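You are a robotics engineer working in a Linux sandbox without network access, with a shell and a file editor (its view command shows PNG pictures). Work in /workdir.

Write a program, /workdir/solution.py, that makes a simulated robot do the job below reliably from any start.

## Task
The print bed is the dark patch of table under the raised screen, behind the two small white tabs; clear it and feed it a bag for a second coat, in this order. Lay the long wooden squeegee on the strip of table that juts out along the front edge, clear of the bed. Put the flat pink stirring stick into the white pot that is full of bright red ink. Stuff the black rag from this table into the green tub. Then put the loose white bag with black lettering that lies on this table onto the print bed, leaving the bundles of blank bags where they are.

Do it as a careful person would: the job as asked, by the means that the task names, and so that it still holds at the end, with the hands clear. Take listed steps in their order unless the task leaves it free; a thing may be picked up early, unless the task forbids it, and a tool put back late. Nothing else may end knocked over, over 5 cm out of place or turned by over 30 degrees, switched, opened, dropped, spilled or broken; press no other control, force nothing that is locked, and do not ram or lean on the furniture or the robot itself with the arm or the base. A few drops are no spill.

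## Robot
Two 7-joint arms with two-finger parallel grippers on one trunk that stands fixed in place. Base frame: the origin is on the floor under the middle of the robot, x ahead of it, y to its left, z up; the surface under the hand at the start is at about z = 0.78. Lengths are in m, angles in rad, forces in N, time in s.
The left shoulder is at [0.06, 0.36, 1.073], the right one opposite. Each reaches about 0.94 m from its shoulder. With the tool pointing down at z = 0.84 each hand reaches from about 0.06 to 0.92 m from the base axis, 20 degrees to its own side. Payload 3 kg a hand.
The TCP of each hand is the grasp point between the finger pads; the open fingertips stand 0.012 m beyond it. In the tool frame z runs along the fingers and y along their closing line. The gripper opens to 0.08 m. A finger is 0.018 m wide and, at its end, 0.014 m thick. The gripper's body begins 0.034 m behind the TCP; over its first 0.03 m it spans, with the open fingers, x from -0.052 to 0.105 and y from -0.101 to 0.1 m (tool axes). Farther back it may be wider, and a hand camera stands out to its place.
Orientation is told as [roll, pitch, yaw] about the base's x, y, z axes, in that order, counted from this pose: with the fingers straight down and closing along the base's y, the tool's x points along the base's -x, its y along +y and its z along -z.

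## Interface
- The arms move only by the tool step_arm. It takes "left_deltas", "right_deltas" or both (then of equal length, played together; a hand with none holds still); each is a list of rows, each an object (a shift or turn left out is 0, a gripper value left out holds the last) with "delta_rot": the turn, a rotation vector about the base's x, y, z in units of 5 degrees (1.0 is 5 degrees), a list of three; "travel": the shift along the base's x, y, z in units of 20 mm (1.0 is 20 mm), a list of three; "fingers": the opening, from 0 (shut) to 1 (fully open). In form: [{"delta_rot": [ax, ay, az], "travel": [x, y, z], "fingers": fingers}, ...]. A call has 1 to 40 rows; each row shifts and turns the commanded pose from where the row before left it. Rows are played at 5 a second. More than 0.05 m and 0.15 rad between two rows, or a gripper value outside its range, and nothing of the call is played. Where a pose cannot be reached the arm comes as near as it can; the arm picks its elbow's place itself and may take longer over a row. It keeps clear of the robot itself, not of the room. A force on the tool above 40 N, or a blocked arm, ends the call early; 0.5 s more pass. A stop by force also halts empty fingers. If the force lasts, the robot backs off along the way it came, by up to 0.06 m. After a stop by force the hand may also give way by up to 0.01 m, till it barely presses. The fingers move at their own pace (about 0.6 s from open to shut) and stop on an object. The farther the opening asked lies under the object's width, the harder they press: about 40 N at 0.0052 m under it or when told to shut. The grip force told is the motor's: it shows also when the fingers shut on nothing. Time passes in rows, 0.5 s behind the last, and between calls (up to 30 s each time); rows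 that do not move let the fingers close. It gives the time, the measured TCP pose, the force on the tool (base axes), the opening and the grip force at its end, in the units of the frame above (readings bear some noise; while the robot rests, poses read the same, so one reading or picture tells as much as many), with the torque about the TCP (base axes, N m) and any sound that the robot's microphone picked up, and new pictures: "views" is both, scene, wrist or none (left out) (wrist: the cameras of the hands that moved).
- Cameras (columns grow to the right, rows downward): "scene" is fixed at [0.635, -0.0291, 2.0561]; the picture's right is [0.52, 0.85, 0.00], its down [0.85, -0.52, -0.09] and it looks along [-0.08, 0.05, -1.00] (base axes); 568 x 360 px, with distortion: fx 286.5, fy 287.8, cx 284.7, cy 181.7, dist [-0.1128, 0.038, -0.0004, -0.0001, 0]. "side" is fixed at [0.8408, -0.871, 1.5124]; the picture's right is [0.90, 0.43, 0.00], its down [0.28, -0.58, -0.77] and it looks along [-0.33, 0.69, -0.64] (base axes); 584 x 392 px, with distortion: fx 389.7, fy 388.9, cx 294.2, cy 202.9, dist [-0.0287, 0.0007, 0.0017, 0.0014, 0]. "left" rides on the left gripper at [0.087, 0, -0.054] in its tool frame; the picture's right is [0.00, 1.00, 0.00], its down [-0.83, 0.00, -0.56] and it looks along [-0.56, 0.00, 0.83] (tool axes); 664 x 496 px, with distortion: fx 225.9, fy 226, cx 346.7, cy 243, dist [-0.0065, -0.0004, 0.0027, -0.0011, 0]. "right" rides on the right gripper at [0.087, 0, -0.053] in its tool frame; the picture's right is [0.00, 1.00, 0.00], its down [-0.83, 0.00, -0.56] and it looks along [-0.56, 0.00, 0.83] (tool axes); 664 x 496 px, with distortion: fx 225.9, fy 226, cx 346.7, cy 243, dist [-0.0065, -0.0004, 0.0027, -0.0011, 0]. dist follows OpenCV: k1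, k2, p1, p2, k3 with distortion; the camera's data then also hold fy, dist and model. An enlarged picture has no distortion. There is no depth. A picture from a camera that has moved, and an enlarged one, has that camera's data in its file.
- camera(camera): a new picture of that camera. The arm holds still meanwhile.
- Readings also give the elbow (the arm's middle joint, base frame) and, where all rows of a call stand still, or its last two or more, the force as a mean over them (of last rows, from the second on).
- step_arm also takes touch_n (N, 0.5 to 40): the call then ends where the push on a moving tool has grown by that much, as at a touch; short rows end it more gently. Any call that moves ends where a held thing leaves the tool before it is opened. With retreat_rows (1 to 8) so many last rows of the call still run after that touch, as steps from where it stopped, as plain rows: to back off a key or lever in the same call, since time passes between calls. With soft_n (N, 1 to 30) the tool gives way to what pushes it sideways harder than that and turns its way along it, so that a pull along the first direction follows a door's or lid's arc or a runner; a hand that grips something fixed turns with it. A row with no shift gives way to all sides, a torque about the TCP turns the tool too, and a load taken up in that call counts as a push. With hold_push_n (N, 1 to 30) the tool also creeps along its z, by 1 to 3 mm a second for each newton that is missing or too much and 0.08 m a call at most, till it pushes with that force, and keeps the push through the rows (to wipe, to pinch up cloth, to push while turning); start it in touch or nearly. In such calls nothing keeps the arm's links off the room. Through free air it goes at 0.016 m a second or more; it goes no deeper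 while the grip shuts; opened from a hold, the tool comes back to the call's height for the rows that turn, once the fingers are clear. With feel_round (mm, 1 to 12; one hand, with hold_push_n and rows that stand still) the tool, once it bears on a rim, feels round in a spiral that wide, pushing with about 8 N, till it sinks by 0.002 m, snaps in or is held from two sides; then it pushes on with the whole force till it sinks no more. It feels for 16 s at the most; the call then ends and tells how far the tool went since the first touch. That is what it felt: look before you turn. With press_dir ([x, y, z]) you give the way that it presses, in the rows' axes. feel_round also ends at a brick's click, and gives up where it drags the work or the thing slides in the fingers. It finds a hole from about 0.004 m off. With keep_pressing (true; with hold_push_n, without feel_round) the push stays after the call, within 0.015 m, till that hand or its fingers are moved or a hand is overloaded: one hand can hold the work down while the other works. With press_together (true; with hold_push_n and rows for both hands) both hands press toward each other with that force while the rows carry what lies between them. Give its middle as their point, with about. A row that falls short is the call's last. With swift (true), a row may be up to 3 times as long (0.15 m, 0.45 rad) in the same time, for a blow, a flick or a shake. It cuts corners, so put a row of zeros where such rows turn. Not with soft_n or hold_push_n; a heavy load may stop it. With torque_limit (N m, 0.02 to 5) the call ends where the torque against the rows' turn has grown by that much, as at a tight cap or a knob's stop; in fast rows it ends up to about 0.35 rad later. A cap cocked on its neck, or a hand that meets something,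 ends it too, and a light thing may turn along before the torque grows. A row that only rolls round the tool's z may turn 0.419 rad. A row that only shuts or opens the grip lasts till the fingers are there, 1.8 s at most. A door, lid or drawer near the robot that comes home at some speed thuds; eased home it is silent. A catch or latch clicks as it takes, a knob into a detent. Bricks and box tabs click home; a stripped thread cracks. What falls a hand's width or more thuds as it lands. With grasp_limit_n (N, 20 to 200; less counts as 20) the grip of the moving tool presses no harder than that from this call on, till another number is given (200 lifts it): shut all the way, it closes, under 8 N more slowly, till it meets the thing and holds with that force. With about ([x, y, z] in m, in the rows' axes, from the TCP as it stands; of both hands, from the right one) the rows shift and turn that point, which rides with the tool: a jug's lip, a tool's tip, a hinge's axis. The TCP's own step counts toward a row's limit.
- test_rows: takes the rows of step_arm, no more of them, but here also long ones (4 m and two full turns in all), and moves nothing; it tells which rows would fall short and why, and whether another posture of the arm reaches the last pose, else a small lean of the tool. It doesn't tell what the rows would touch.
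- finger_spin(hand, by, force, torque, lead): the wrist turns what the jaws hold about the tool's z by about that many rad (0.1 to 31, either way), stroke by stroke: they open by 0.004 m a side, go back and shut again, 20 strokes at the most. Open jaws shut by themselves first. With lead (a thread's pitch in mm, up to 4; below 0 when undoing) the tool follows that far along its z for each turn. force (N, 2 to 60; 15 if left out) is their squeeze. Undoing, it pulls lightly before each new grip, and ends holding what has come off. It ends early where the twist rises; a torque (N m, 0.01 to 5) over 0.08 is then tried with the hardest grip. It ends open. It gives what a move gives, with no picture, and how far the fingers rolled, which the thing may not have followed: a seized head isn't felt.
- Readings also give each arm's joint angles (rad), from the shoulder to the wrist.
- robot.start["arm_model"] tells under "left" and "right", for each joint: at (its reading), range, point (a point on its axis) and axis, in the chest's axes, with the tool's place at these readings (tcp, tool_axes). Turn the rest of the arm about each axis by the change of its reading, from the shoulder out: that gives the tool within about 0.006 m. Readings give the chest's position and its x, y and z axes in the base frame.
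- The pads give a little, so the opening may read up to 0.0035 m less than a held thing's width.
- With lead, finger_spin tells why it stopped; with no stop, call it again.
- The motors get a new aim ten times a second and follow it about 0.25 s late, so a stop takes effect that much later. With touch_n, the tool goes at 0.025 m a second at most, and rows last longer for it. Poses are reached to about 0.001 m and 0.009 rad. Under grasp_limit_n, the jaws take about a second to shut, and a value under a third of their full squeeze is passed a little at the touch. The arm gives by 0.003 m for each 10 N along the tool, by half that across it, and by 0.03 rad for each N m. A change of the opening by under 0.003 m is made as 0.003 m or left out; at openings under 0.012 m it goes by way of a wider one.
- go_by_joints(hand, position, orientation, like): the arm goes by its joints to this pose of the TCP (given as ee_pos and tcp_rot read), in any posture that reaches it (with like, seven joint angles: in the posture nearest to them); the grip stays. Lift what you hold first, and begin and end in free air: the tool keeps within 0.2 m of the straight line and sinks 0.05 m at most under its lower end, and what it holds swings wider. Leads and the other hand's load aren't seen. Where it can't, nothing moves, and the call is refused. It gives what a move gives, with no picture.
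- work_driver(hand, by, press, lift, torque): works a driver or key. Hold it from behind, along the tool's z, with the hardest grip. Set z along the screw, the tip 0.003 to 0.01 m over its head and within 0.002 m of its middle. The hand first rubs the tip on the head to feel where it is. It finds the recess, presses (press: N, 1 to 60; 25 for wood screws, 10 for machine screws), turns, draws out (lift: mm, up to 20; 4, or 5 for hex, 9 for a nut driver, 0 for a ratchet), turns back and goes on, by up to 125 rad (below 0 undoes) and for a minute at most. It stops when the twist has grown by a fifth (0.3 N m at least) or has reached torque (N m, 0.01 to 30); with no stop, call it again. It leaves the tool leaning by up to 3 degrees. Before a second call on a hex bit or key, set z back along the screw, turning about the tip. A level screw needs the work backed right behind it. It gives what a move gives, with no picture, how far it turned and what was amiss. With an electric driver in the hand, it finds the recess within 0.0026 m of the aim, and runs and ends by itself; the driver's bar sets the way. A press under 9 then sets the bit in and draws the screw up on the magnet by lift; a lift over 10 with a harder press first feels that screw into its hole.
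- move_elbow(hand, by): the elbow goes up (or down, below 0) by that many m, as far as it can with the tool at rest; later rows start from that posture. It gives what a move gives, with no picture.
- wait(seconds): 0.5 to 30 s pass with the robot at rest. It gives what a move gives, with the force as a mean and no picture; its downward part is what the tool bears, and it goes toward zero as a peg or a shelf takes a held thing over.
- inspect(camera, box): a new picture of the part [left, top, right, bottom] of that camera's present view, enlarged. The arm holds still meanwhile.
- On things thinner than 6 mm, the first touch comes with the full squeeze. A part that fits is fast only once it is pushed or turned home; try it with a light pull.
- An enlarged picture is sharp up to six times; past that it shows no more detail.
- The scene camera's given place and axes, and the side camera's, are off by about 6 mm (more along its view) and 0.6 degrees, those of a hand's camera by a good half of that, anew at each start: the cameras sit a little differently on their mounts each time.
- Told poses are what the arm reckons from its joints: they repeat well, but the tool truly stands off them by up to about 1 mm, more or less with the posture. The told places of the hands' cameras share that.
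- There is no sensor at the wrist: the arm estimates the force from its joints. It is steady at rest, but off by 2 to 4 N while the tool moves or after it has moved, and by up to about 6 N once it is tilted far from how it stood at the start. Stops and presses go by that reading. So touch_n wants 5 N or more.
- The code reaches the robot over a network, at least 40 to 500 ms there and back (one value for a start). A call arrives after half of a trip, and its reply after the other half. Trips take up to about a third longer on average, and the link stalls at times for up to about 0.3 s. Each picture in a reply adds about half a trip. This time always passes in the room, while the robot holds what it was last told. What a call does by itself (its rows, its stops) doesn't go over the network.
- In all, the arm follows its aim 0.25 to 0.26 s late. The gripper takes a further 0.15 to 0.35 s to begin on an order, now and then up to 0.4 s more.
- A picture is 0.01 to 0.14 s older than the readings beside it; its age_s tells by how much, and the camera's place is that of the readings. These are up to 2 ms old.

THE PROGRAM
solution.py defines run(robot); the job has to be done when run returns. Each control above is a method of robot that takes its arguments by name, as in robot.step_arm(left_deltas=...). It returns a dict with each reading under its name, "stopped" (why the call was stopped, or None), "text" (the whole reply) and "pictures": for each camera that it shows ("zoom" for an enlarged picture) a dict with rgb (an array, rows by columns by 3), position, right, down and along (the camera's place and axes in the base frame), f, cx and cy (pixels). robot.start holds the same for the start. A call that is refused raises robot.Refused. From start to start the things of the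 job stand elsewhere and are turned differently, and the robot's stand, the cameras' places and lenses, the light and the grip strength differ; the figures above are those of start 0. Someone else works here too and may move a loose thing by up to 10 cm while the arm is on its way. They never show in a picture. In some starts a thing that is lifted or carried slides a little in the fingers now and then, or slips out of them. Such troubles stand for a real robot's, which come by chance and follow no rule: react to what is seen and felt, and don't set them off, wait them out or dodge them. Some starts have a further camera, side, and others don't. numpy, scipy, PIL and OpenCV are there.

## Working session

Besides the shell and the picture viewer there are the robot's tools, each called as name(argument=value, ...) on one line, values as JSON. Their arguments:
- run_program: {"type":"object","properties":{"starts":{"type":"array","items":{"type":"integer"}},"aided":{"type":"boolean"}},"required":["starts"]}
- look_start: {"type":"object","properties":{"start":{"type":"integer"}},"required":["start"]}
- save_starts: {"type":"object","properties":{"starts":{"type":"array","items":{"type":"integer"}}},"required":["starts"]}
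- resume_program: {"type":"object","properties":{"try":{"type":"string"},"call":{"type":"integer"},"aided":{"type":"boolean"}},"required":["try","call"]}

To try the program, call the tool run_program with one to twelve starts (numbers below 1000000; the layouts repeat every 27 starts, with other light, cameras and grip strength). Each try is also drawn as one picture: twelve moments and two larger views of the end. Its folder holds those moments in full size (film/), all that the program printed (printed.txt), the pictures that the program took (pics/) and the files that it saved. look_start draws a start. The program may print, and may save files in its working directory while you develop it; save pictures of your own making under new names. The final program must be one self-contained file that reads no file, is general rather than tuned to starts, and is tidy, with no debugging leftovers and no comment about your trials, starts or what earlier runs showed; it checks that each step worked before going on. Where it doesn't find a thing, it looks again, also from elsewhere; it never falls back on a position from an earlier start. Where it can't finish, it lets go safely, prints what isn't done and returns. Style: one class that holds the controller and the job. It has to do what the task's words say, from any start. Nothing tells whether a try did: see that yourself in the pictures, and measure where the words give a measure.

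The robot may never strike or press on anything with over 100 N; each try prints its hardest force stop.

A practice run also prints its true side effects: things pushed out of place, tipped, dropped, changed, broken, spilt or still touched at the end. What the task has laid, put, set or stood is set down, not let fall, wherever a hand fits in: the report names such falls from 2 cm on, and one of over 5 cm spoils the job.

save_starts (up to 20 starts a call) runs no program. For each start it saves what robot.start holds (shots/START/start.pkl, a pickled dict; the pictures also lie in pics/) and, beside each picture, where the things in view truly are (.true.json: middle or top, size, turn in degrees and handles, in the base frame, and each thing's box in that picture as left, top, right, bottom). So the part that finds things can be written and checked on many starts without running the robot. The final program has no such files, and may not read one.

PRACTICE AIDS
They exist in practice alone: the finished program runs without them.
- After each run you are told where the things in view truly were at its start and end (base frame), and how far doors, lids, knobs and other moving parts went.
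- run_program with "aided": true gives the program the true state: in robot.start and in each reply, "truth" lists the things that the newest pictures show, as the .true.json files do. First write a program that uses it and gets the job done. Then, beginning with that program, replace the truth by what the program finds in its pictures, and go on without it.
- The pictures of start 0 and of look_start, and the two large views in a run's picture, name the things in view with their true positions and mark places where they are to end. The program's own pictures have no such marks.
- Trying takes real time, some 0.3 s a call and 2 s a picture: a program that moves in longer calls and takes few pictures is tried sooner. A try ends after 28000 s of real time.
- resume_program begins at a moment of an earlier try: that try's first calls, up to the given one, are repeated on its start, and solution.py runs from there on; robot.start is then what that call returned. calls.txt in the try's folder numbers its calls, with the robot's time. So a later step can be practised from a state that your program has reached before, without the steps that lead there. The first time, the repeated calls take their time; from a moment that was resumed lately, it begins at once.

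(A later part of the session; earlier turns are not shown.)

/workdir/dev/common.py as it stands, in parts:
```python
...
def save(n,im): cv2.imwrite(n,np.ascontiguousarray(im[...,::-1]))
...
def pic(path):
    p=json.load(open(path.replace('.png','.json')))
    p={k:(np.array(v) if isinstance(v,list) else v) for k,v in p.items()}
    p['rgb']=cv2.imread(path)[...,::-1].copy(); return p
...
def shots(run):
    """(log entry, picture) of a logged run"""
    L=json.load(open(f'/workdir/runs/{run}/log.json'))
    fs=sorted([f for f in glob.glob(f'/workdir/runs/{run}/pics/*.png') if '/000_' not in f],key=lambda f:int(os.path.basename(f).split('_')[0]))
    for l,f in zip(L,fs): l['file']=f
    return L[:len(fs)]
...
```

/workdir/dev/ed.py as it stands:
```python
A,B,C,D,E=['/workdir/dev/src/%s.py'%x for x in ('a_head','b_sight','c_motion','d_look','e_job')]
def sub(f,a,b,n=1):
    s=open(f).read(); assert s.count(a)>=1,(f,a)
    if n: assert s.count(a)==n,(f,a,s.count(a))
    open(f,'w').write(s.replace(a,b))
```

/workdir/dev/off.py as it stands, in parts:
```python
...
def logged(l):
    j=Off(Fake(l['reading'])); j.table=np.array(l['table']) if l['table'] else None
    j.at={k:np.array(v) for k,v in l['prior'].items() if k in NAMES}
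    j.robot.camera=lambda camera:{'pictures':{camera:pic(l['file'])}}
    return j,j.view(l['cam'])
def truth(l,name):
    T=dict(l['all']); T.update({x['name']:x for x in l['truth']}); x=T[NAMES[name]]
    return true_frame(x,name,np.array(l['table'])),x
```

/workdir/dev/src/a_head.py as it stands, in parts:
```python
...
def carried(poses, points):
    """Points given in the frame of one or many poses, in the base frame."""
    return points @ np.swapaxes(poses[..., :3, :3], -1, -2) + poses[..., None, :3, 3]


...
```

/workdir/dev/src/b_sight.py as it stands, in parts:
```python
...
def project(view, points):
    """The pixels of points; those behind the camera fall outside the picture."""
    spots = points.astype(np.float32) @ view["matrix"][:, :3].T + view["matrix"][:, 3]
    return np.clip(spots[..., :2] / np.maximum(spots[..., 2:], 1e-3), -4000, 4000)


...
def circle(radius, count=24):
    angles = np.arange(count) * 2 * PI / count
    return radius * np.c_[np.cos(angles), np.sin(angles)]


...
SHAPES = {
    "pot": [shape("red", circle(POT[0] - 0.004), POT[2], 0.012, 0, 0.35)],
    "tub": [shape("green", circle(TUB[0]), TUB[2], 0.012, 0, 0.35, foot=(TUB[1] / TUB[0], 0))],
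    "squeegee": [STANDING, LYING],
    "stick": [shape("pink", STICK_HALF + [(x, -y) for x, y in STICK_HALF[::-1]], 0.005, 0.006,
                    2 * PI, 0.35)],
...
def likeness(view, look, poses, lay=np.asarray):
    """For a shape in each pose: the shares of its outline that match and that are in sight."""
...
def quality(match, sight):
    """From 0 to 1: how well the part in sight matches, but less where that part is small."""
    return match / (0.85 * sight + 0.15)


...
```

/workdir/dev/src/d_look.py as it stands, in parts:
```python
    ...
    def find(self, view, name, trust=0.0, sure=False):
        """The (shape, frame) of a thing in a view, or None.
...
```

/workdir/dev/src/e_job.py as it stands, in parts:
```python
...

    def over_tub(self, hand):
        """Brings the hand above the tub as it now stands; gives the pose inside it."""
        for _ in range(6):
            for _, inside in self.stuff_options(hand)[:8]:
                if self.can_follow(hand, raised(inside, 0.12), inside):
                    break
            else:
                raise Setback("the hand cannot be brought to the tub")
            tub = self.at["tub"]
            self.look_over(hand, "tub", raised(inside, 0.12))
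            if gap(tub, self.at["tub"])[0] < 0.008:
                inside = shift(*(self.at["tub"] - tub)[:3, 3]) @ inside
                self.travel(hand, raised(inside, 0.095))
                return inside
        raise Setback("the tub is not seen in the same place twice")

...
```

```bash
cd /workdir && ls runs/012_start10 runs/017_start10; grep -h "took" runs/01[02]_*/printed.txt | sort | uniq -c; grep -h "take " runs/01[5-7]_*/printed.txt; sed -n 8,125p runs/017_start3/printed.txt | cut -c1-170
```

```text
runs/012_start10:
calls.txt
film
film.png
log.json
pics
printed.txt
solution.py

runs/017_start10:
calls.txt
film
film.png
log.json
pics
printed.txt
solution.py
      1   took rag 0.0023 0.7939
      1   took rag 0.0023 0.7942
      1   took rag 0.0024 0.7941
      1   took rag 0.0025 0.7942
      1   took rag 0.0026 0.7936
      1   took rag 0.0027 0.7932
      1   took rag 0.003 0.7943
      1   took squeegee 0.024 0.8459
      1   took squeegee 0.024 0.8462
      1   took squeegee 0.024 0.8466
      1   took squeegee 0.024 0.8467
      1   took squeegee 0.0241 0.8467
      1   took squeegee 0.0241 0.847
      1   took squeegee 0.0242 0.8452
      1   took squeegee 0.0612 0.803
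      1   took stick 0.0178 0.7959
      1   took stick 0.0179 0.7952
      1   took stick 0.0273 0.7956
      1   took stick 0.0274 0.7954
      1   took stick 0.0274 0.7955
      1   took stick 0.0275 0.7964
      1   took stick 0.0276 0.7957
  [18 34s] take squeegee 0.0241 0.8449
  [16 34s] take squeegee 0.024 0.8454
  [38 70s] take stick 0.0271 0.7954
  [63 111s] take rag 0.0026 0.7939
  [17 40s] take squeegee 0.0241 0.8464
  [16 37s] take squeegee 0.024 0.8455
  [39 75s] take stick 0.027 0.7949
  [59 108s] take stick 0.0801 0.8094
  [18 48s] take squeegee 0.0612 0.8028
  [40 87s] take stick 0.0275 0.7962
  [66 142s] take rag 0.0027 0.7942
  [16 34s] take squeegee 0.024 0.8467
  [39 79s] take stick 0.0177 0.7959
  [58 114s] take stick 0.0177 0.7955
  [84 165s] take rag 0.0024 0.7946
  [21 43s] take squeegee 0.0241 0.8461
  [45 87s] take stick 0.0175 0.7945
  [72 138s] take rag 0.0023 0.7942
  [17 39s] take squeegee 0.0241 0.846
  [40 80s] take stick 0.0182 0.796
  [66 127s] take rag 0.0025 0.7937
  [17 38s] take squeegee 0.024 0.8448
  [40 77s] take squeegee 0.0241 0.8456
  [62 117s] take stick 0.0273 0.7959
  [87 155s] take rag 0.0022 0.794
Done: finding the things
  [7 14s] thought 6.6s before test_rows
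  [8 14s] plan squeegee right [0.61, 0.18] -> [0.5, 1.76]  2.9s
  [11 27s] note#5 right squeegee   moved 0.029 0 err [0.003, 0.005] -0.1 up
  [12 27s] plan squeegee right [0.6, 0.22] -> [0.5, 1.82]  2.6s
  [14 32s] note#6 right squeegee   moved 0.002 0 err [0.004, 0.007] -0.3 up
  [16 37s] feel short 0.0009 z 0.8452 F [1.1, 0.8, -1.1]
  [17 39s] take squeegee 0.0241 0.846
  [23 57s] feel short 0.0169 z 0.8360 F [2.2, 0.5, -2.8]
  [29 65s] note#8 right squeegee   moved 0.013 1 err [0.005, 0.001] -0.2 lying
Done: laying the squeegee on the front strip
  [30 65s] plan stick right [0.69, 2.67] -> [0.3, 2.12]  0.4s
  [33 72s] note#9 right stick   moved 0.011 0 err [-0.003, 0.004] 0.7
  [35 74s] note#10 right stick   moved 0.000 0 err [-0.003, 0.003] 0.7
  [38 78s] feel short 0.0077 z 0.7956 F [1.4, 0.2, -0.5]
  [40 80s] take stick 0.0182 0.796
  [45 86s] note#11 right pot   moved 0.012 0 err [-0.004, 0.001]
  [45 86s] stick in hand changed 0.006 0.01 err [-0.001, 0.004, -0.001] (was [-0.001, -0.001, 0.002]) tilt 68 vs 67
  [49 98s] feel short 0.0053 z 0.9317 F [-0.2, -0.8, 0.5]
  [50 98s] note#12 right pot   moved 0.004 0 err [-0.004, 0.004]
  [55 105s] note#13 right pot   moved 0.003 0 err [-0.003, 0.002]
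  [55 105s] stick in pot? True
Done: putting the stick into the red ink
  [56 105s] plan rag right [0.65, -2.54] -> [0.36, -0.11]  0.4s
  [59 114s] note#14 right rag   moved 0.006 0 err [-0.01, -0.001]
  [61 115s] note#15 right rag   moved 0.004 0 err [-0.011, 0.003]
  [64 120s] feel short 0.0078 z 0.7937 F [1.4, 0.7, 1.1]
  [66 127s] take rag 0.0025 0.7937
  [71 133s] note#16 right tub   moved 0.004 0 err [-0.003, -0.006]
  [73 141s] feel short 0.0009 z 0.8657 F [0.3, -0.7, -0.3]
  [79 147s] note#17 right tub   moved 0.002 0 err [-0.0, -0.006]
  [79 147s] rag in tub? True ([0.385, -0.502, 0.818], 0.865)
Done: stuffing the rag into the green tub
  [80 147s] plan bag right [0.8, 1.35] -> [0.76, 2.87] spot [-0.233, -0.075] open 0.00 len 0.60 lean 12 0.4s
  [83 154s] note#18 right bag   moved 0.025 2 err [-0.001, 0.009] -3.5 at [-0.032, 0.578, 46.491]
  [85 164s] plan bag left [0.4, -2.14] -> [0.61, -0.88] spot [-0.233, 0.125] open 0.00 len 0.32 lean 0 0.4s
  [87 168s] note#19 left bag   moved 0.140 84 err [-0.141, 0.015] -87.7 at [-0.172, 0.584, -37.679]
  [88 168s] plan bag left [0.49, -0.58] -> [0.57, -0.68] spot [-0.233, 0.075] open 0.00 len 0.10 lean 0 0.5s
  [91 173s] note#20 left bag   moved 0.143 88 err [0.002, 0.005] -0.2 at [-0.029, 0.574, 49.829]
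  [92 173s] plan bag left [0.41, -2.04] -> [0.6, -0.9] spot [-0.233, 0.125] open 0.00 len 0.29 lean 0 0.4s
  [94 178s] note#21 left bag   moved 0.134 90 err [-0.132, 0.009] 90.3 at [-0.163, 0.578, 140.24]
  [96 184s] plan bag right [0.82, 1.96] -> [0.52, 2.23] spot [-0.233, 0.16] open 0.00 len 0.56 lean 12 0.5s
  [99 190s] note#22 right bag   moved 0.128 91 err [-0.003, 0.009] -1.0 at [-0.034, 0.578, 48.952]
  [101 198s] plan bag left [0.4, -2.07] -> [0.6, -0.91] spot [-0.233, 0.125] open 0.00 len 0.30 lean 0 0.4s
  [103 203s] note#23 left bag   moved 0.128 89 err [-0.132, 0.009] -90.5 at [-0.163, 0.578, -40.5]
  [104 203s] plan bag left [0.51, -0.61] -> [0.56, -0.67] spot [-0.233, 0.075] open 0.00 len 0.07 lean 0 0.5s
  [107 208s] note#24 left bag   moved 0.134 90 err [0.003, 0.005] -0.1 at [-0.028, 0.574, 49.884]
  [108 208s] plan bag left [0.41, -2.04] -> [0.6, -0.9] spot [-0.233, 0.125] open 0.00 len 0.29 lean 0 0.4s
  [110 214s] note#25 left bag   moved 0.134 90 err [-0.131, 0.009] -89.9 at [-0.162, 0.578, -39.928]
  [111 214s] plan bag left [0.5, -0.6] -> [0.56, -0.66] spot [-0.233, 0.075] open 0.00 len 0.07 lean 0 0.5s
  [114 219s] note#26 left bag   moved 0.328 41 err [0.122, 0.218] -48.8 at [0.091, 0.787, 1.179]
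putting the bag onto the print bed: no arm can get at the bag where it lies
  [117 228s] note#27 right bag   err [0.001, -0.018] -1.5 at [-0.03, 0.551, 48.501]
  [118 228s] TEST right hand would fall short: row 25, 26, 27 (row 25: joint 3, 7 at its end (1 is at the shoulder); short by 0.041 m and 0.07 rad; another posture of t
  [119 228s] plan bag right [0.8, -2.84] -> [0.75, -1.37] spot [-0.233, -0.075] open 0.00 len 0.58 lean 12 0.4s
  [122 236s] note#28 right bag   moved 0.032 3 err [0.001, 0.015] 1.8 at [-0.03, 0.583, 51.773]
  [124 245s] plan bag left [0.41, -2.01] -> [0.6, -0.87] spot [-0.233, 0.125] open 0.00 len 0.29 lean 0 0.4s
  [126 249s] note#29 left bag   moved 0.132 92 err [-0.131, 0.009] -90.0 at [-0.162, 0.578, -40.003]
  [127 249s] plan bag left [0.51, -0.6] -> [0.56, -0.67] spot [-0.233, 0.075] open 0.00 len 0.07 lean 0 0.5s
  [130 254s] note#30 left bag   moved 0.133 90 err [0.002, 0.005] -0.1 at [-0.029, 0.574, 49.869]
  [131 254s] plan bag left [0.41, -2.04] -> [0.6, -0.9] spot [-0.233, 0.125] open 0.00 len 0.29 lean 0 0.4s
  [133 259s] note#31 left bag   moved 0.134 90 err [-0.132, 0.009] -90.2 at [-0.163, 0.578, -40.227]
  [134 259s] plan bag left [0.51, -0.61] -> [0.56, -0.67] spot [-0.233, 0.075] open 0.00 len 0.07 lean 0 0.5s
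  [137 264s] note#32 left bag   moved 0.134 90 err [0.002, 0.005] -0.1 at [-0.029, 0.574, 49.906]
  [138 264s] plan bag left [0.41, -2.04] -> [0.6, -0.9] spot [-0.233, 0.125] open 0.00 len 0.29 lean 0 0.4s
  [140 270s] note#33 left bag   moved 0.135 90 err [-0.132, 0.009] 90.3 at [-0.163, 0.578, 140.289]
  [142 275s] plan bag right [0.82, 1.96] -> [0.52, 2.23] spot [-0.233, 0.16] open 0.00 len 0.56 lean 12 0.4s
  [145 282s] note#34 right bag   moved 0.128 91 err [-0.004, 0.009] -1.1 at [-0.035, 0.578, 48.925]
  [147 290s] plan bag left [0.4, -2.08] -> [0.6, -0.91] spot [-0.233, 0.125] open 0.00 len 0.30 lean 0 0.4s
  [149 294s] note#35 left bag   moved 0.132 89 err [-0.136, 0.018] -89.9 at [-0.167, 0.587, -39.953]
  [150 294s] plan bag left [0.51, -0.62] -> [0.56, -0.68] spot [-0.233, 0.075] open 0.00 len 0.07 lean 0 0.5s
  [153 299s] note#36 left bag   moved 0.328 139 err [0.123, 0.219] 131.3 at [0.092, 0.788, -178.7]
putting the bag onto the print bed: no arm can get at the bag where it lies
  [156 306s] note#37 right bag   err [-0.001, -0.016] -1.2 at [-0.032, 0.552, 48.801]
  [157 306s] TEST right hand would fall short: row 25, 26, 27 (row 25: joint 3, 7 at its end (1 is at the shoulder); short by 0.041 m and 0.07 rad; another posture of t
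  [158 306s] plan bag right [0.81, -2.84] -> [0.75, -1.37] spot [-0.233, -0.075] open 0.00 len 0.58 lean 12 0.3s
  [161 315s] note#38 right bag NOT SEEN 
  [164 318s] note#39 right bag   moved 0.107 88 err [-0.105, 0.006] 86.8 at [-0.136, 0.575, 136.77]
  [165 318s] plan bag right [0.82, 1.91] -> [0.52, 2.2] spot [-0.233, 0.16] open 0.00 len 0.56 lean 12 0.5s
  [167 322s] note#40 right bag   moved 0.005 1 err [-0.106, 0.001] 88.0 at [-0.137, 0.57, 137.982]
  [170 330s] feel short 0.0081 z 0.7947 F [0.4, 0.8, 0.1]
  [174 342s] plan bag right [0.82, 2.07] -> [0.83, 2.02] spot [-0.233, -0.16] open 0.00 len 0.12 lean 12 0.4s
  [177 345s] note#41 right bag   moved 0.082 84 err [-0.002, 0.008] 0.4 at [-0.03, 0.005, 28.015]
  [179 352s] plan bag left [0.6, -2.05] -> [0.77, -1.42] spot [-0.233, 0.125] open 0.00 len 0.19 lean 0 0.4s
  [181 358s] note#42 left bag   moved 0.052 1 err [-0.033, 0.049] -1.0 at [-0.061, 0.047, 26.685]
  [183 364s] plan bag right [0.47, -2.7] -> [0.65, -1.7] spot [-0.233, -0.075] open 0.00 len 0.25 lean 0 0.4s
  [186 370s] note#43 right bag   moved 0.058 1 err [-0.006, -0.002] 0.3 at [-0.034, -0.005, 27.906]
  [188 376s] plan bag left [0.61, -2.03] -> [0.77, -1.43] spot [-0.233, 0.125] open 0.00 len 0.19 lean 0 0.5s
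  [190 382s] note#44 left bag   moved 0.138 1 err [-0.072, 0.118] -0.6 at [-0.1, 0.116, 27.014]
  [192 390s] plan bag right [0.46, 0.28] -> [0.78, 1.76] spot [-0.233, -0.075] open 0.00 len 0.42 lean 0 0.5s
  [195 396s] note#45 right bag   moved 0.136 0 err [0.007, 0.008] -0.3 at [-0.021, 0.006, 27.375]
  [196 396s] plan bag right [0.48, -0.79] -> [0.56, 0.39] spot [-0.233, 0.075] open 0.00 len 0.27 lean 0 0.5s
  [198 401s] note#46 right bag   moved 0.015 1 err [-0.0, -0.004] 0.8 at [-0.029, -0.007, 28.411]
  [200 403s] note#47 right bag   moved 0.002 0 err [-0.0, -0.007] 0.5 at [-0.029, -0.009, 28.116]
  [203 411s] feel short 0.0087 z 0.7937 F [0.4, 0.5, 0.3]
  [204 413s] STOP stopped in row 10 (right hand): the force on the tool passed its limit at 54 N (the readings are from after the stop); the commanded pose is now the mea
  [206 415s] plan bag right [0.62, 1.49] -> [0.81, 1.96] spot [-0.163, -0.125] open 0.00 len 0.19 lean 12 0.6s
  [209 418s] note#48 right tub   moved 0.024 0 err [0.015, 0.013]
  [209 418s] note#48 right bag   moved 0.031 2 err [0.007, 0.004] -0.2 at [-0.053, -0.01, 44.16]
  [210 418s] plan bag right [0.6, 1.49] -> [0.81, 2.03] spot [-0.163, -0.125] open 0.00 len 0.21 lean 12 0.5s
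  [212 422s] note#49 right bag   moved 0.005 0 err [0.004, -0.001] 0.1 at [-0.056, -0.014, 44.467]
  [215 431s] feel short 0.0087 z 0.7953 F [0.7, -1.0, -1.1]
  [218 438s] plan bag right [0.52, 0.4] -> [0.53, 0.62] spot [-0.233, 0.16] open 0.00 len 0.05 lean 0 0.4s
  [221 442s] note#50 right bag   moved 0.008 0 err [0.001, 0.008] 0.2 at [0.039, 0.005, 75.942]
  [223 448s] note#51 right bag   moved 0.118 0 err [-0.024, -0.107] 0.0 at [0.015, -0.11, 75.767]
  [224 448s] plan bag right [0.49, -2.52] -> [0.5, -2.45] spot [-0.233, 0.16] open 0.00 len 0.02 lean 0 0.5s
  [227 455s] note#52 right bag   moved 0.108 0 err [-0.008, 0.0] 0.2 at [0.03, -0.002, 75.964]
  [228 455s] plan bag right [0.51, 0.41] -> [0.53, 0.64] spot [-0.233, 0.16] open 0.00 len 0.06 lean 0 0.5s
  [230 461s] note#53 right bag   moved 0.039 180 err [-0.007, -0.039] -179.6 at [0.031, -0.042, -103.818]
  [232 466s] plan bag left [0.74, -0.67] -> [0.65, -0.44] spot [-0.233, -0.075] open 0.00 len 0.10 lean 0 0.4s
  [234 472s] note#54 left bag   moved 0.038 179 err [0.002, -0.002] -0.2 at [0.04, -0.005, 75.507]
  [236 478s] plan bag right [0.51, 0.41] -> [0.53, 0.61] spot [-0.233, 0.16] open 0.00 len 0.05 lean 0 0.4s
  [238 482s] note#55 right bag   moved 0.003 1 err [0.004, 0.001] 0.4 at [0.042, -0.002, 76.141]
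  [241 490s] feel short 0.0086 z 0.7935 F [0.5, 0.8, 1.1]
  [244 498s] plan bag right [0.7, 0.55] -> [0.69, 0.65] spot [-0.163, 0.0] open 0.08 len 0.03 lean 0 0.3s
  [247 502s] note#56 right bag   moved 0.009 0 err [0.0, 0.007] -0.2 at [0.034, -0.024, 81.353]
  [249 506s] note#57 right bag   moved 0.011 0 err [0.003, -0.003] -0.1 at [0.037, -0.034, 81.394]
  [251 508s] note#58 right bag   moved 0.001 0 err [0.004, -0.003] -0.1 at [0.038, -0.034, 81.392]
```

View /workdir/runs/017_start3/film.png

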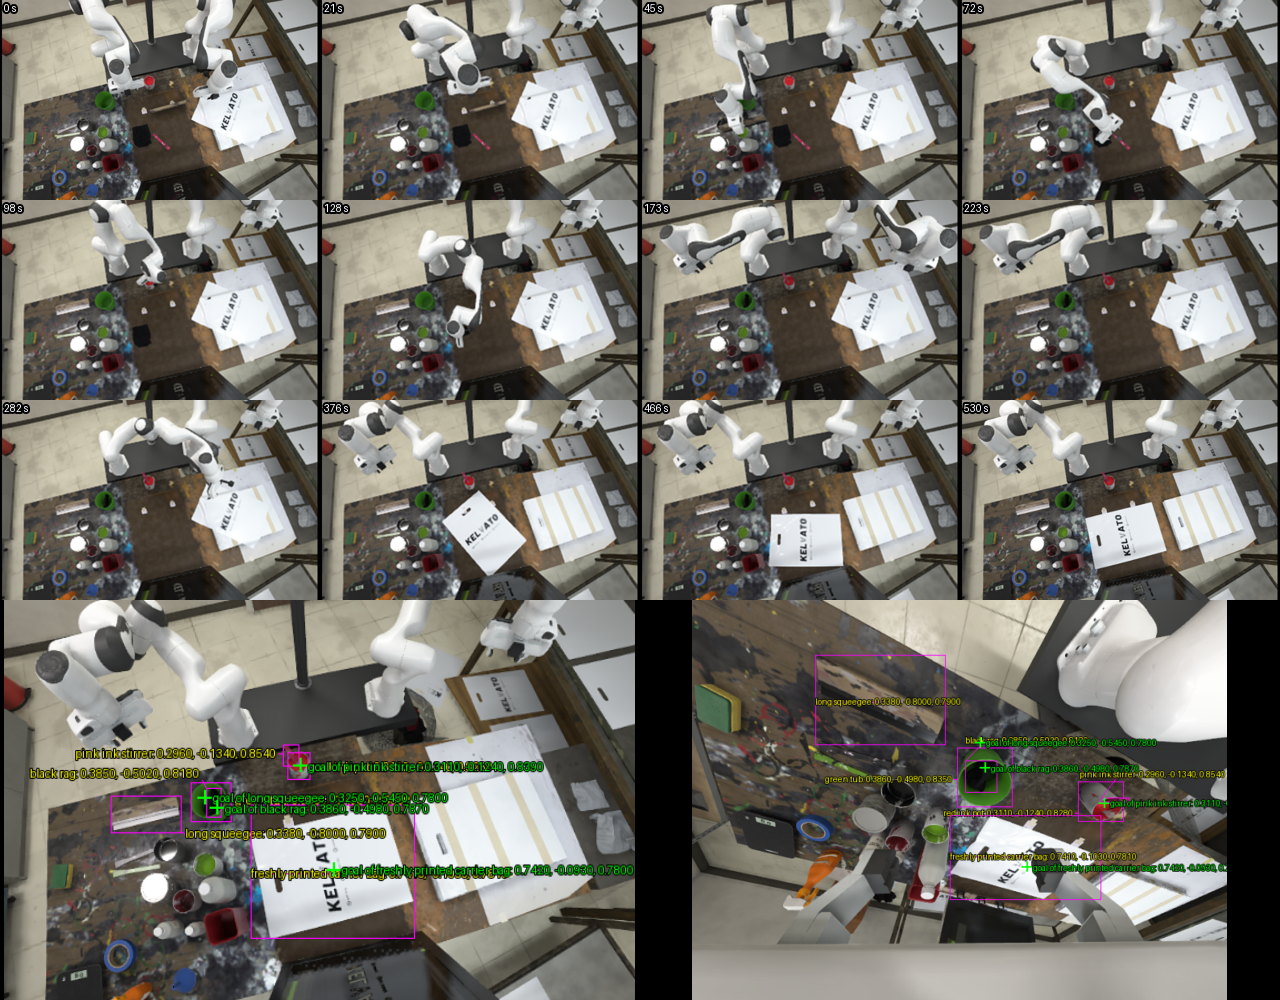

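```bash
cd /workdir/dev && cat > s1.py <<'EOF'
"""s1.py what cols width run:i,i,.. ... -> logged pictures with the true (green) and found (red) outline"""
from off import *
what,cols,W=sys.argv[1],int(sys.argv[2]),int(sys.argv[3]); ims=[]
for arg in sys.argv[4:]:
    run,idx=arg.split(':'); L=shots(run)
    for i in eval('['+idx+']'):
        l=L[i-1]; j,v=logged(l); p=pic(l['file'])
        K=np.array([[p['f'],0,p['cx']],[0,p.get('fy',p['f']),p['cy']],[0,0,1]]); im=cv2.undistort(p['rgb'],K,np.array(p['dist'],float))
        lay=j.draped if what=='bag' else np.asarray
        def draw(pose,look,c):
            for u in project(v,lay(carried(pose,look['points']))): cv2.circle(im,(int(u[0]),int(u[1])),2,c,-1)
        try: draw(truth(l,what)[0],SHAPES[what][0],(0,255,0))
        except KeyError: pass
        f=j.find(v,what); txt='none'
        if f:
            draw(f[1],f[0],(255,0,0)); m,s=likeness(v,f[0],f[1][None],lay); txt='q%.2f s%.2f'%(quality(m,s)[0],s[0])
        cv2.putText(im,'%s #%d %s %s'%(run[4:],i,l['what'].split('/')[-3],txt),(5,22),0,0.7,(255,255,0),2)
        ims.append(cv2.resize(im,(W,W*3//4),interpolation=cv2.INTER_AREA))
while len(ims)%cols: ims.append(ims[0]*0)
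save('/workdir/out/m.png',np.vstack([np.hstack(ims[i:i+cols]) for i in range(0,len(ims),cols)]))
EOF
python - <<'EOF'
from ed import *
sub('/workdir/dev/off.py',"    j.robot.camera=","    j.upright=l.get('upright',True); j.holding={k:np.array(v) for k,v in l.get('holding',{}).items()}\n    j.robot.camera=")
EOF
python s1.py bag 4 400 017_start3:18,19,20,26,38,39,42,44,51,53 017_start21:22 017_start25:22
```

```text
(no output)
```

View /workdir/out/m.png

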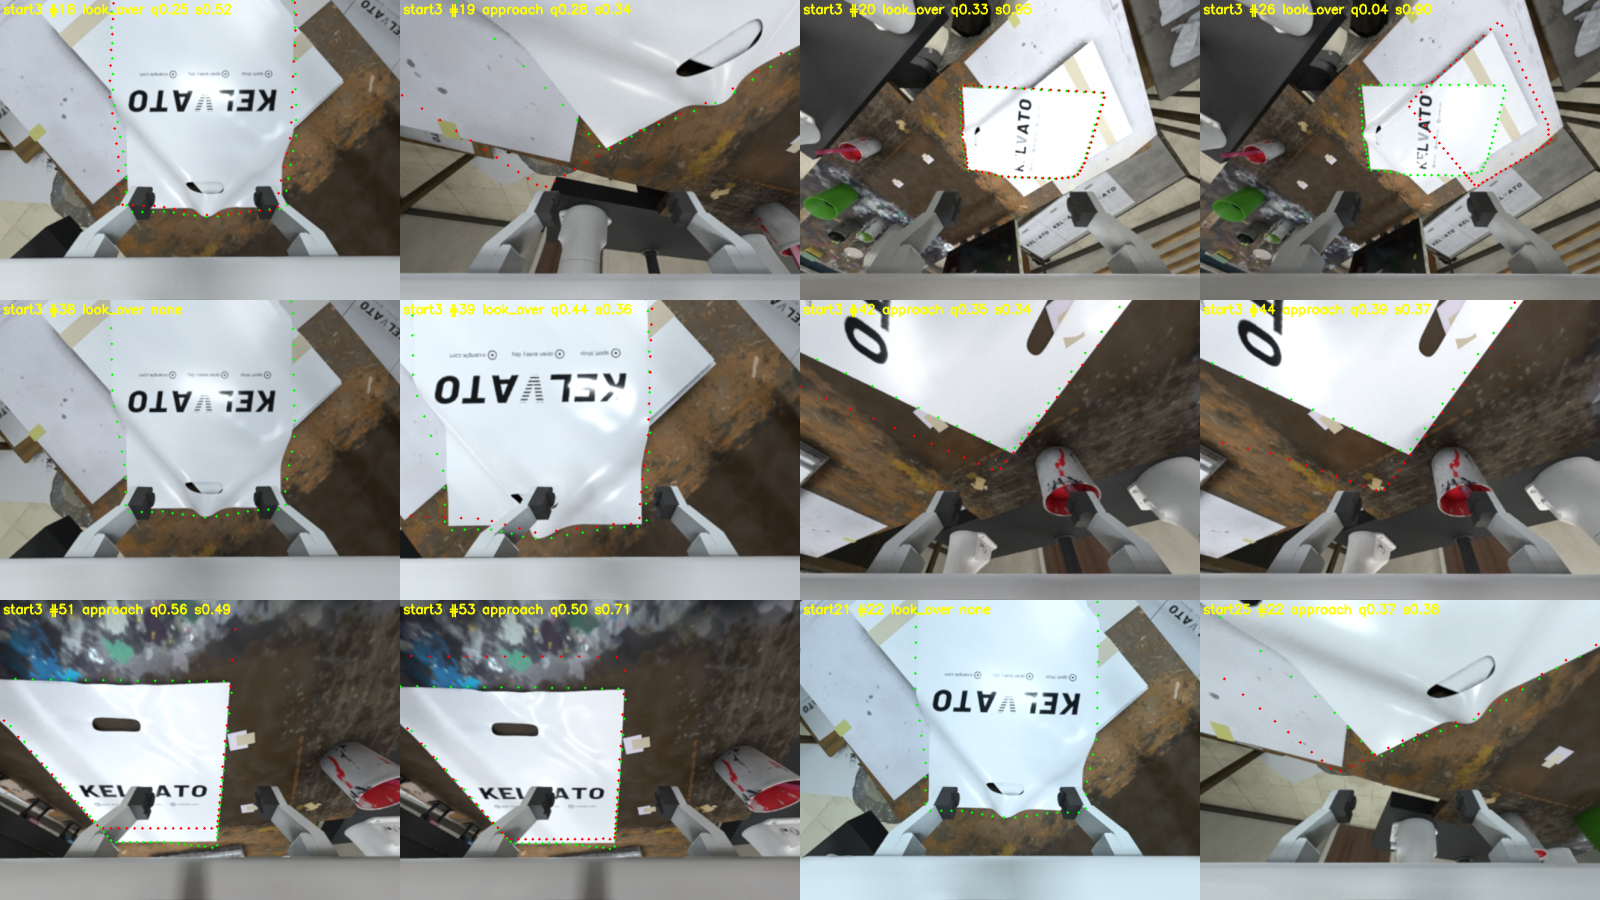

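```bash
cd /workdir && sed -n 8,75p runs/017_start11/printed.txt | cut -c1-330; sed -n 8,40p runs/017_start25/printed.txt | cut -c1-150 | grep stick; cd dev; python s1.py bag 4 400 017_start11:24,25,26,27,28,29,30,40
```

```text
Done: finding the things
  [7 17s] thought 6.5s before step_arm
  [9 28s] plan squeegee left [0.69, 0.37] -> [0.6, 0.38]  2.6s
  [12 35s] note#5 left squeegee   moved 0.007 0 err [-0.001, -0.005] 0.4 lying
  [14 39s] note#6 left squeegee   moved 0.003 0 err [0.002, -0.004] 0.3 lying
  [17 45s] feel short 0.0082 z 0.8012 F [-0.9, 0.5, 0.9]
  [18 48s] take squeegee 0.0612 0.8028
  [23 59s] feel short 0.0169 z 0.8029 F [1.0, -1.3, -1.6]
  [29 69s] note#8 left squeegee   moved 0.005 0 err [0.002, 0.001] 0.5 lying
Done: laying the squeegee on the front strip
  [30 69s] plan stick left [0.82, -2.74] -> [0.5, -2.05]  0.3s
  [33 77s] note#9 left stick   moved 0.004 1 err [-0.002, -0.0] -0.5
  [35 79s] note#10 left stick   moved 0.002 1 err [0.0, -0.001] 0.2
  [37 83s] STOP stopped in row 9 (left hand): the force on the tool passed its limit at 40 N (the readings are from after the stop); the commanded pose is now the measured one
  [38 85s] feel short 0.0082 z 0.7960 F [-3.2, 1.1, -0.1]
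  [40 87s] take stick 0.0275 0.7962
  [45 94s] note#11 left pot   moved 0.010 0 err [-0.008, 0.003]
  [45 94s] stick in hand changed 0.002 0.02 err [-0.003, -0.001, -0.002] (was [-0.002, 0.0, -0.0]) tilt 68 vs 69
  [48 106s] feel short 0.0020 z 0.9269 F [-0.6, -1.4, -0.4]
  [49 106s] note#12 left pot   moved 0.003 0 err [-0.005, 0.002]
  [54 114s] note#13 left pot   moved 0.002 0 err [-0.006, 0.004]
  [54 114s] stick in pot? True
Done: putting the stick into the red ink
  [56 120s] plan rag right [0.65, -2.56] -> [0.39, -0.46]  0.3s
  [59 126s] note#14 right rag   moved 0.005 0 err [-0.006, 0.001]
  [61 128s] note#15 right rag   moved 0.003 0 err [-0.004, 0.003]
  [64 134s] feel short 0.0081 z 0.7941 F [3.6, 0.2, 2.1]
  [66 142s] take rag 0.0027 0.7942
  [71 149s] note#16 right tub   moved 0.012 0 err [-0.002, -0.001]
  [75 151s] note#17 right tub   moved 0.001 0 err [-0.002, -0.001]
  [77 160s] feel short 0.0002 z 0.8629 F [2.5, -0.1, 1.7]
  [83 169s] note#18 right tub   moved 0.003 0 err [0.0, -0.0]
  [83 169s] rag in tub? True ([0.424, -0.488, 0.804], 0.844)
Done: stuffing the rag into the green tub
  [85 173s] plan bag left [0.4, -2.02] -> [0.61, -0.87] spot [-0.233, 0.125] open 0.00 len 0.30 lean 0 0.4s
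  [88 178s] note#19 left bag   moved 0.004 1 err [-0.0, 0.001] -0.8 at [-0.029, 0.558, 48.777]
  [90 183s] note#20 left bag   moved 0.092 91 err [-0.089, -0.021] 90.4 at [-0.118, 0.536, 139.999]
  [92 189s] plan bag right [0.83, 2.02] -> [0.52, 2.17] spot [-0.233, 0.16] open 0.00 len 0.53 lean 12 0.4s
  [95 197s] note#21 right bag   moved 0.094 91 err [0.001, 0.003] -0.2 at [-0.028, 0.56, 49.444]
  [97 205s] plan bag left [0.41, -2.03] -> [0.61, -0.88] spot [-0.233, 0.125] open 0.00 len 0.30 lean 0 0.4s
  [99 210s] note#22 left bag   moved 0.228 138 err [-0.176, 0.147] -137.8 at [-0.203, 0.706, -88.183]
  [100 210s] plan bag left [0.57, -0.18] -> [0.54, 0.35] spot [-0.233, -0.16] open 0.00 len 0.29 lean 12 0.4s
  [103 217s] note#23 left bag   moved 0.118 87 err [-0.095, 0.234] -50.7 at [-0.122, 0.791, -1.089]
  [104 217s] plan bag left [0.6, 1.87] -> [0.75, 1.71] spot [-0.233, 0.16] open 0.00 len 0.22 lean 0 0.5s
  [106 223s] note#24 left bag   moved 0.256 3 err [-0.351, 0.245] -53.6 at [-0.378, 0.804, -4.013]
  [107 223s] plan bag left [0.53, 0.35] -> [0.68, 0.21] spot [-0.233, 0.16] open 0.00 len 0.38 lean 0 0.5s
  [110 228s] note#25 left bag   moved 0.196 87 err [-0.175, 0.159] -140.3 at [-0.203, 0.717, -90.683]
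  [111 228s] plan bag left [0.59, -1.79] -> [0.53, -1.25] spot [-0.233, -0.16] open 0.00 len 0.29 lean 0 0.5s
  [113 235s] note#26 left bag   moved 0.005 2 err [-0.175, 0.163] -138.8 at [-0.203, 0.722, -89.151]
  [116 245s] feel short 0.0102 z 0.7952 F [-2.1, -3.0, 0.1]
putting the bag onto the print bed: no arm can get at the bag where it lies
  [122 261s] note#27 right bag   err [-0.006, 0.003] 1.2 at [-0.035, 0.56, 50.782]
  [123 261s] plan bag right [0.82, -2.81] -> [0.72, -1.47] spot [-0.233, -0.075] open 0.00 len 0.54 lean 24 0.4s
  [126 272s] note#28 right bag   moved 0.004 2 err [-0.002, 0.005] -0.4 at [-0.031, 0.562, 49.168]
  [129 284s] note#29 right bag   moved 0.006 0 err [0.003, 0.002] -0.9 at [-0.026, 0.559, 48.737]
  [132 294s] feel short 0.0090 z 0.7966 F [3.3, -1.1, 1.1]
  [136 308s] plan bag right [0.66, 0.5] -> [0.69, 0.64] spot [-0.163, -0.0] open 0.08 len 0.06 lean 0 0.2s
  [139 315s] note#30 right bag   moved 0.031 3 err [-0.037, -0.045] -8.3 at [-0.059, 0.023, 89.763]
  [140 315s] plan bag right [0.64, 0.59] -> [0.69, 0.64] spot [-0.163, 0.0] open 0.08 len 0.06 lean 0 0.2s
  [142 321s] note#31 right bag   moved 0.010 0 err [-0.036, -0.055] -8.5 at [-0.058, 0.013, 89.573]
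  [144 323s] note#32 right bag   moved 0.002 0 err [-0.035, -0.055] -8.8 at [-0.057, 0.013, 89.266]
  [147 332s] feel short 0.0086 z 0.7936 F [3.6, -0.7, 1.6]
  [152 341s] note#33 right bag   moved 0.015 0 err [-0.035, -0.046] -8.1 at [0.002, 0.016, 90.281]
  [153 341s] plan bag right [0.7, 0.62] -> [0.69, 0.64] spot [-0.163, 0.0] open 0.08 len 0.02 lean 0 0.3s
  [156 345s] note#34 right bag   moved 0.000 0 err [-0.035, -0.046] -8.0 at [0.002, 0.016, 90.382]
  [158 350s] note#35 right bag   moved 0.009 5 err [-0.04, -0.038] -3.3 at [-0.002, 0.024, 95.147]
  [160 352s] note#36 right bag   moved 0.001 0 err [-0.04, -0.037] -3.2 at [-0.003, 0.025, 95.2]
  [163 362s] feel short 0.0086 z 0.7936 F [4.8, -0.5, 1.1]
  [35 73s] plan stick left [0.79, -1.97] -> [0.26, -2.38]  0.4s
  [38 78s] note#10 left stick   moved 0.006 0 err [-0.005, 0.002] 0.5
  [40 80s] note#11 left stick   moved 0.001 1 err [-0.007, 0.002] -0.1
  [45 87s] take stick 0.0175 0.7945
  [50 94s] stick in hand changed 0.004 0.03 err [-0.002, 0.004, 0.005] (was [-0.002, 0.0, 0.006]) tilt 68 vs 69
  [60 112s] stick in pot? True
Done: putting the stick into the red ink
```

View /workdir/out/m.png

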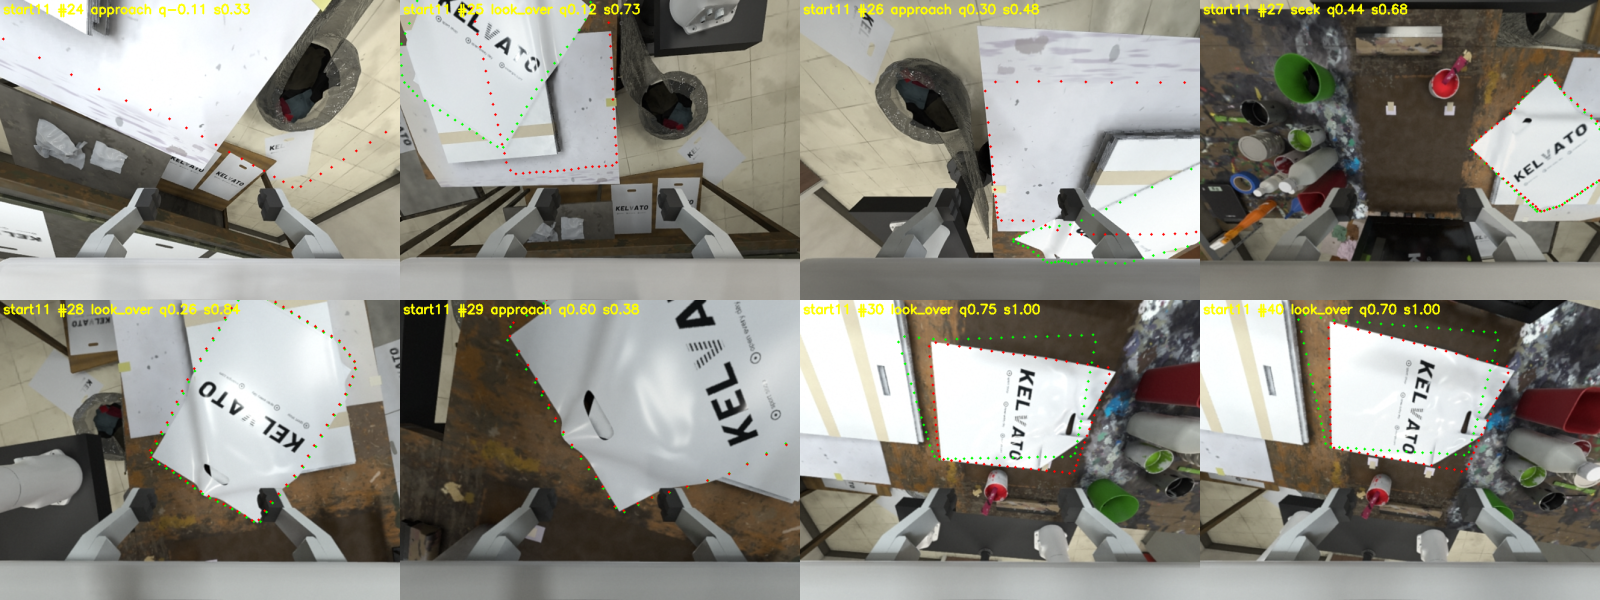

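View /workdir/runs/017_start11/film.png

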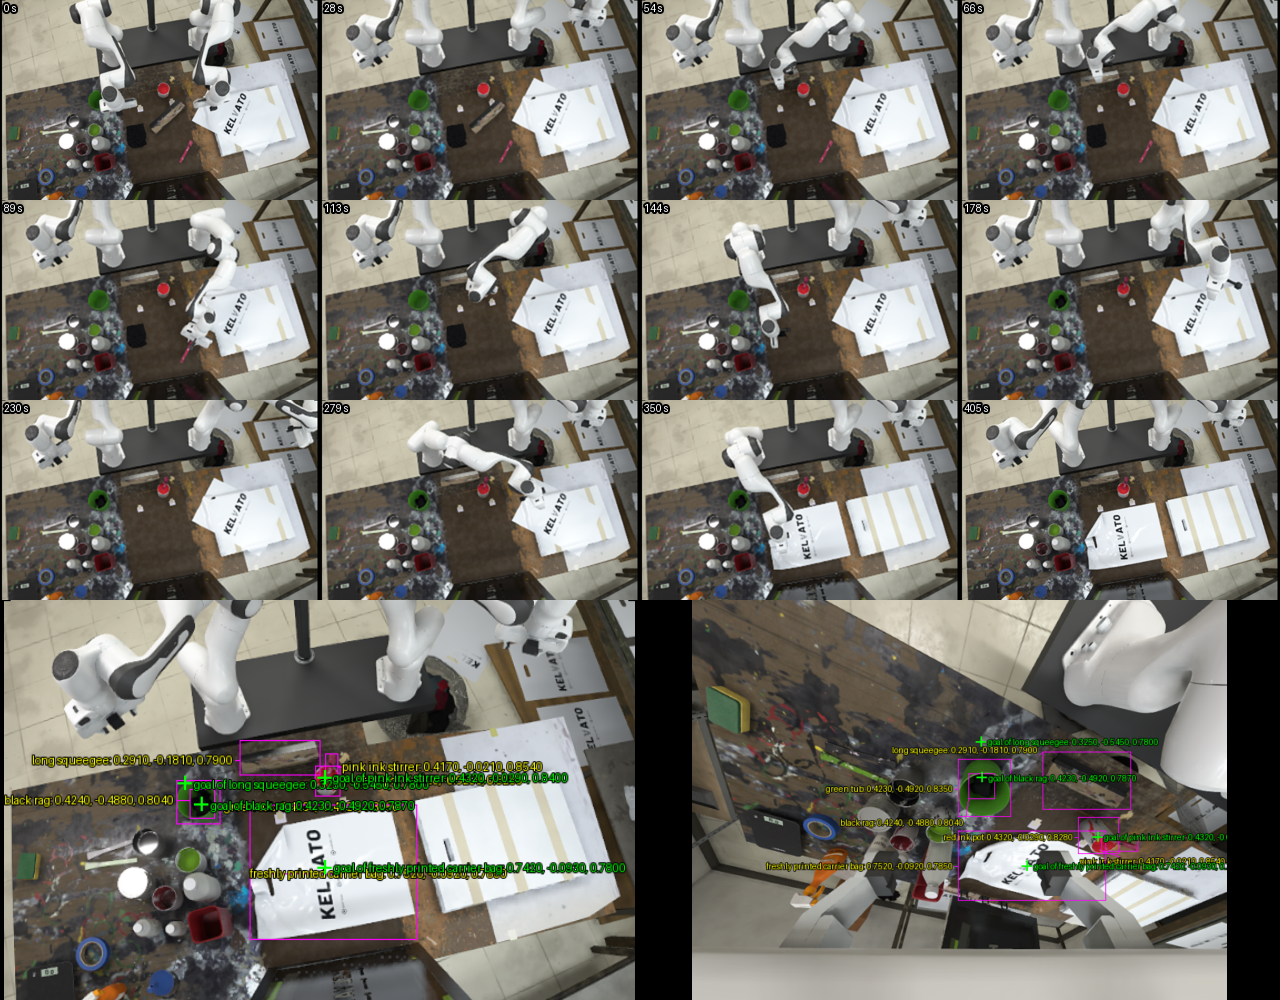

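```bash
cd /workdir && grep -n "rag\|tub" runs/017_start7/printed.txt | sed -n 3,20p | cut -c1-150; cd dev; python - <<'EOF'
from off import *
ims=[]
for run in ['016_start12','017_start3','017_start21','017_start25','017_start11','017_start7']:
    L=shots(run); k=0
    for i,l in enumerate(L):
        if ('over_tub' in l['what'] and 'rag_is' not in l['what'] and k==0) or ('rag_is_in_tub/look' in l['what'] and k==1):
            k+=1; im=pic(l['file'])['rgb']; cv2.putText(im,'%s #%d'%(run[4:],i+1),(5,22),0,0.7,(255,255,0),2); ims.append(cv2.resize(im,(400,300),interpolation=cv2.INTER_AREA))
save('/workdir/out/m.png',np.vstack([np.hstack(ims[i:i+4]) for i in range(0,len(ims),4)]))
EOF
```

```text
38:  [77 140s] plan rag right [0.64, 0.58] -> [0.28, -0.46]  0.3s
39:  [80 145s] note#19 right rag   moved 0.011 0 err [-0.001, -0.004]
40:  [82 146s] note#20 right rag   moved 0.004 0 err [-0.001, -0.008]
42:  [87 155s] take rag 0.0022 0.794
43:  [92 161s] note#21 right tub   moved 0.005 0 err [-0.002, -0.006]
45:  [100 176s] note#22 right tub   moved 0.002 0 err [0.001, -0.005]
46:  [104 177s] note#23 right tub   moved 0.001 0 err [-0.001, -0.005]
48:  [111 191s] note#24 right tub   moved 0.001 0 err [0.0, -0.004]
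49:  [115 192s] note#25 right tub   moved 0.001 0 err [-0.001, -0.004]
51:  [122 205s] note#26 right tub   moved 0.001 0 err [-0.001, -0.005]
52:  [122 205s] rag in tub? False ([0.292, -0.247, 0.826], 0.898)
53:  [125 206s] note#27 right tub   moved 0.000 0 err [-0.001, -0.005]
54:  [129 208s] note#28 right tub   moved 0.001 0 err [-0.001, -0.004]
56:  [136 221s] note#29 right tub   moved 0.000 0 err [-0.0, -0.004]
57:  [140 222s] note#30 right tub   moved 0.000 0 err [-0.0, -0.005]
59:  [147 235s] note#31 right tub   moved 0.000 0 err [-0.0, -0.004]
60:  [147 235s] rag in tub? False ([0.292, -0.247, 0.826], 0.898)
61:  [149 237s] note#32 right rag   err [-0.008, 0.002]
```

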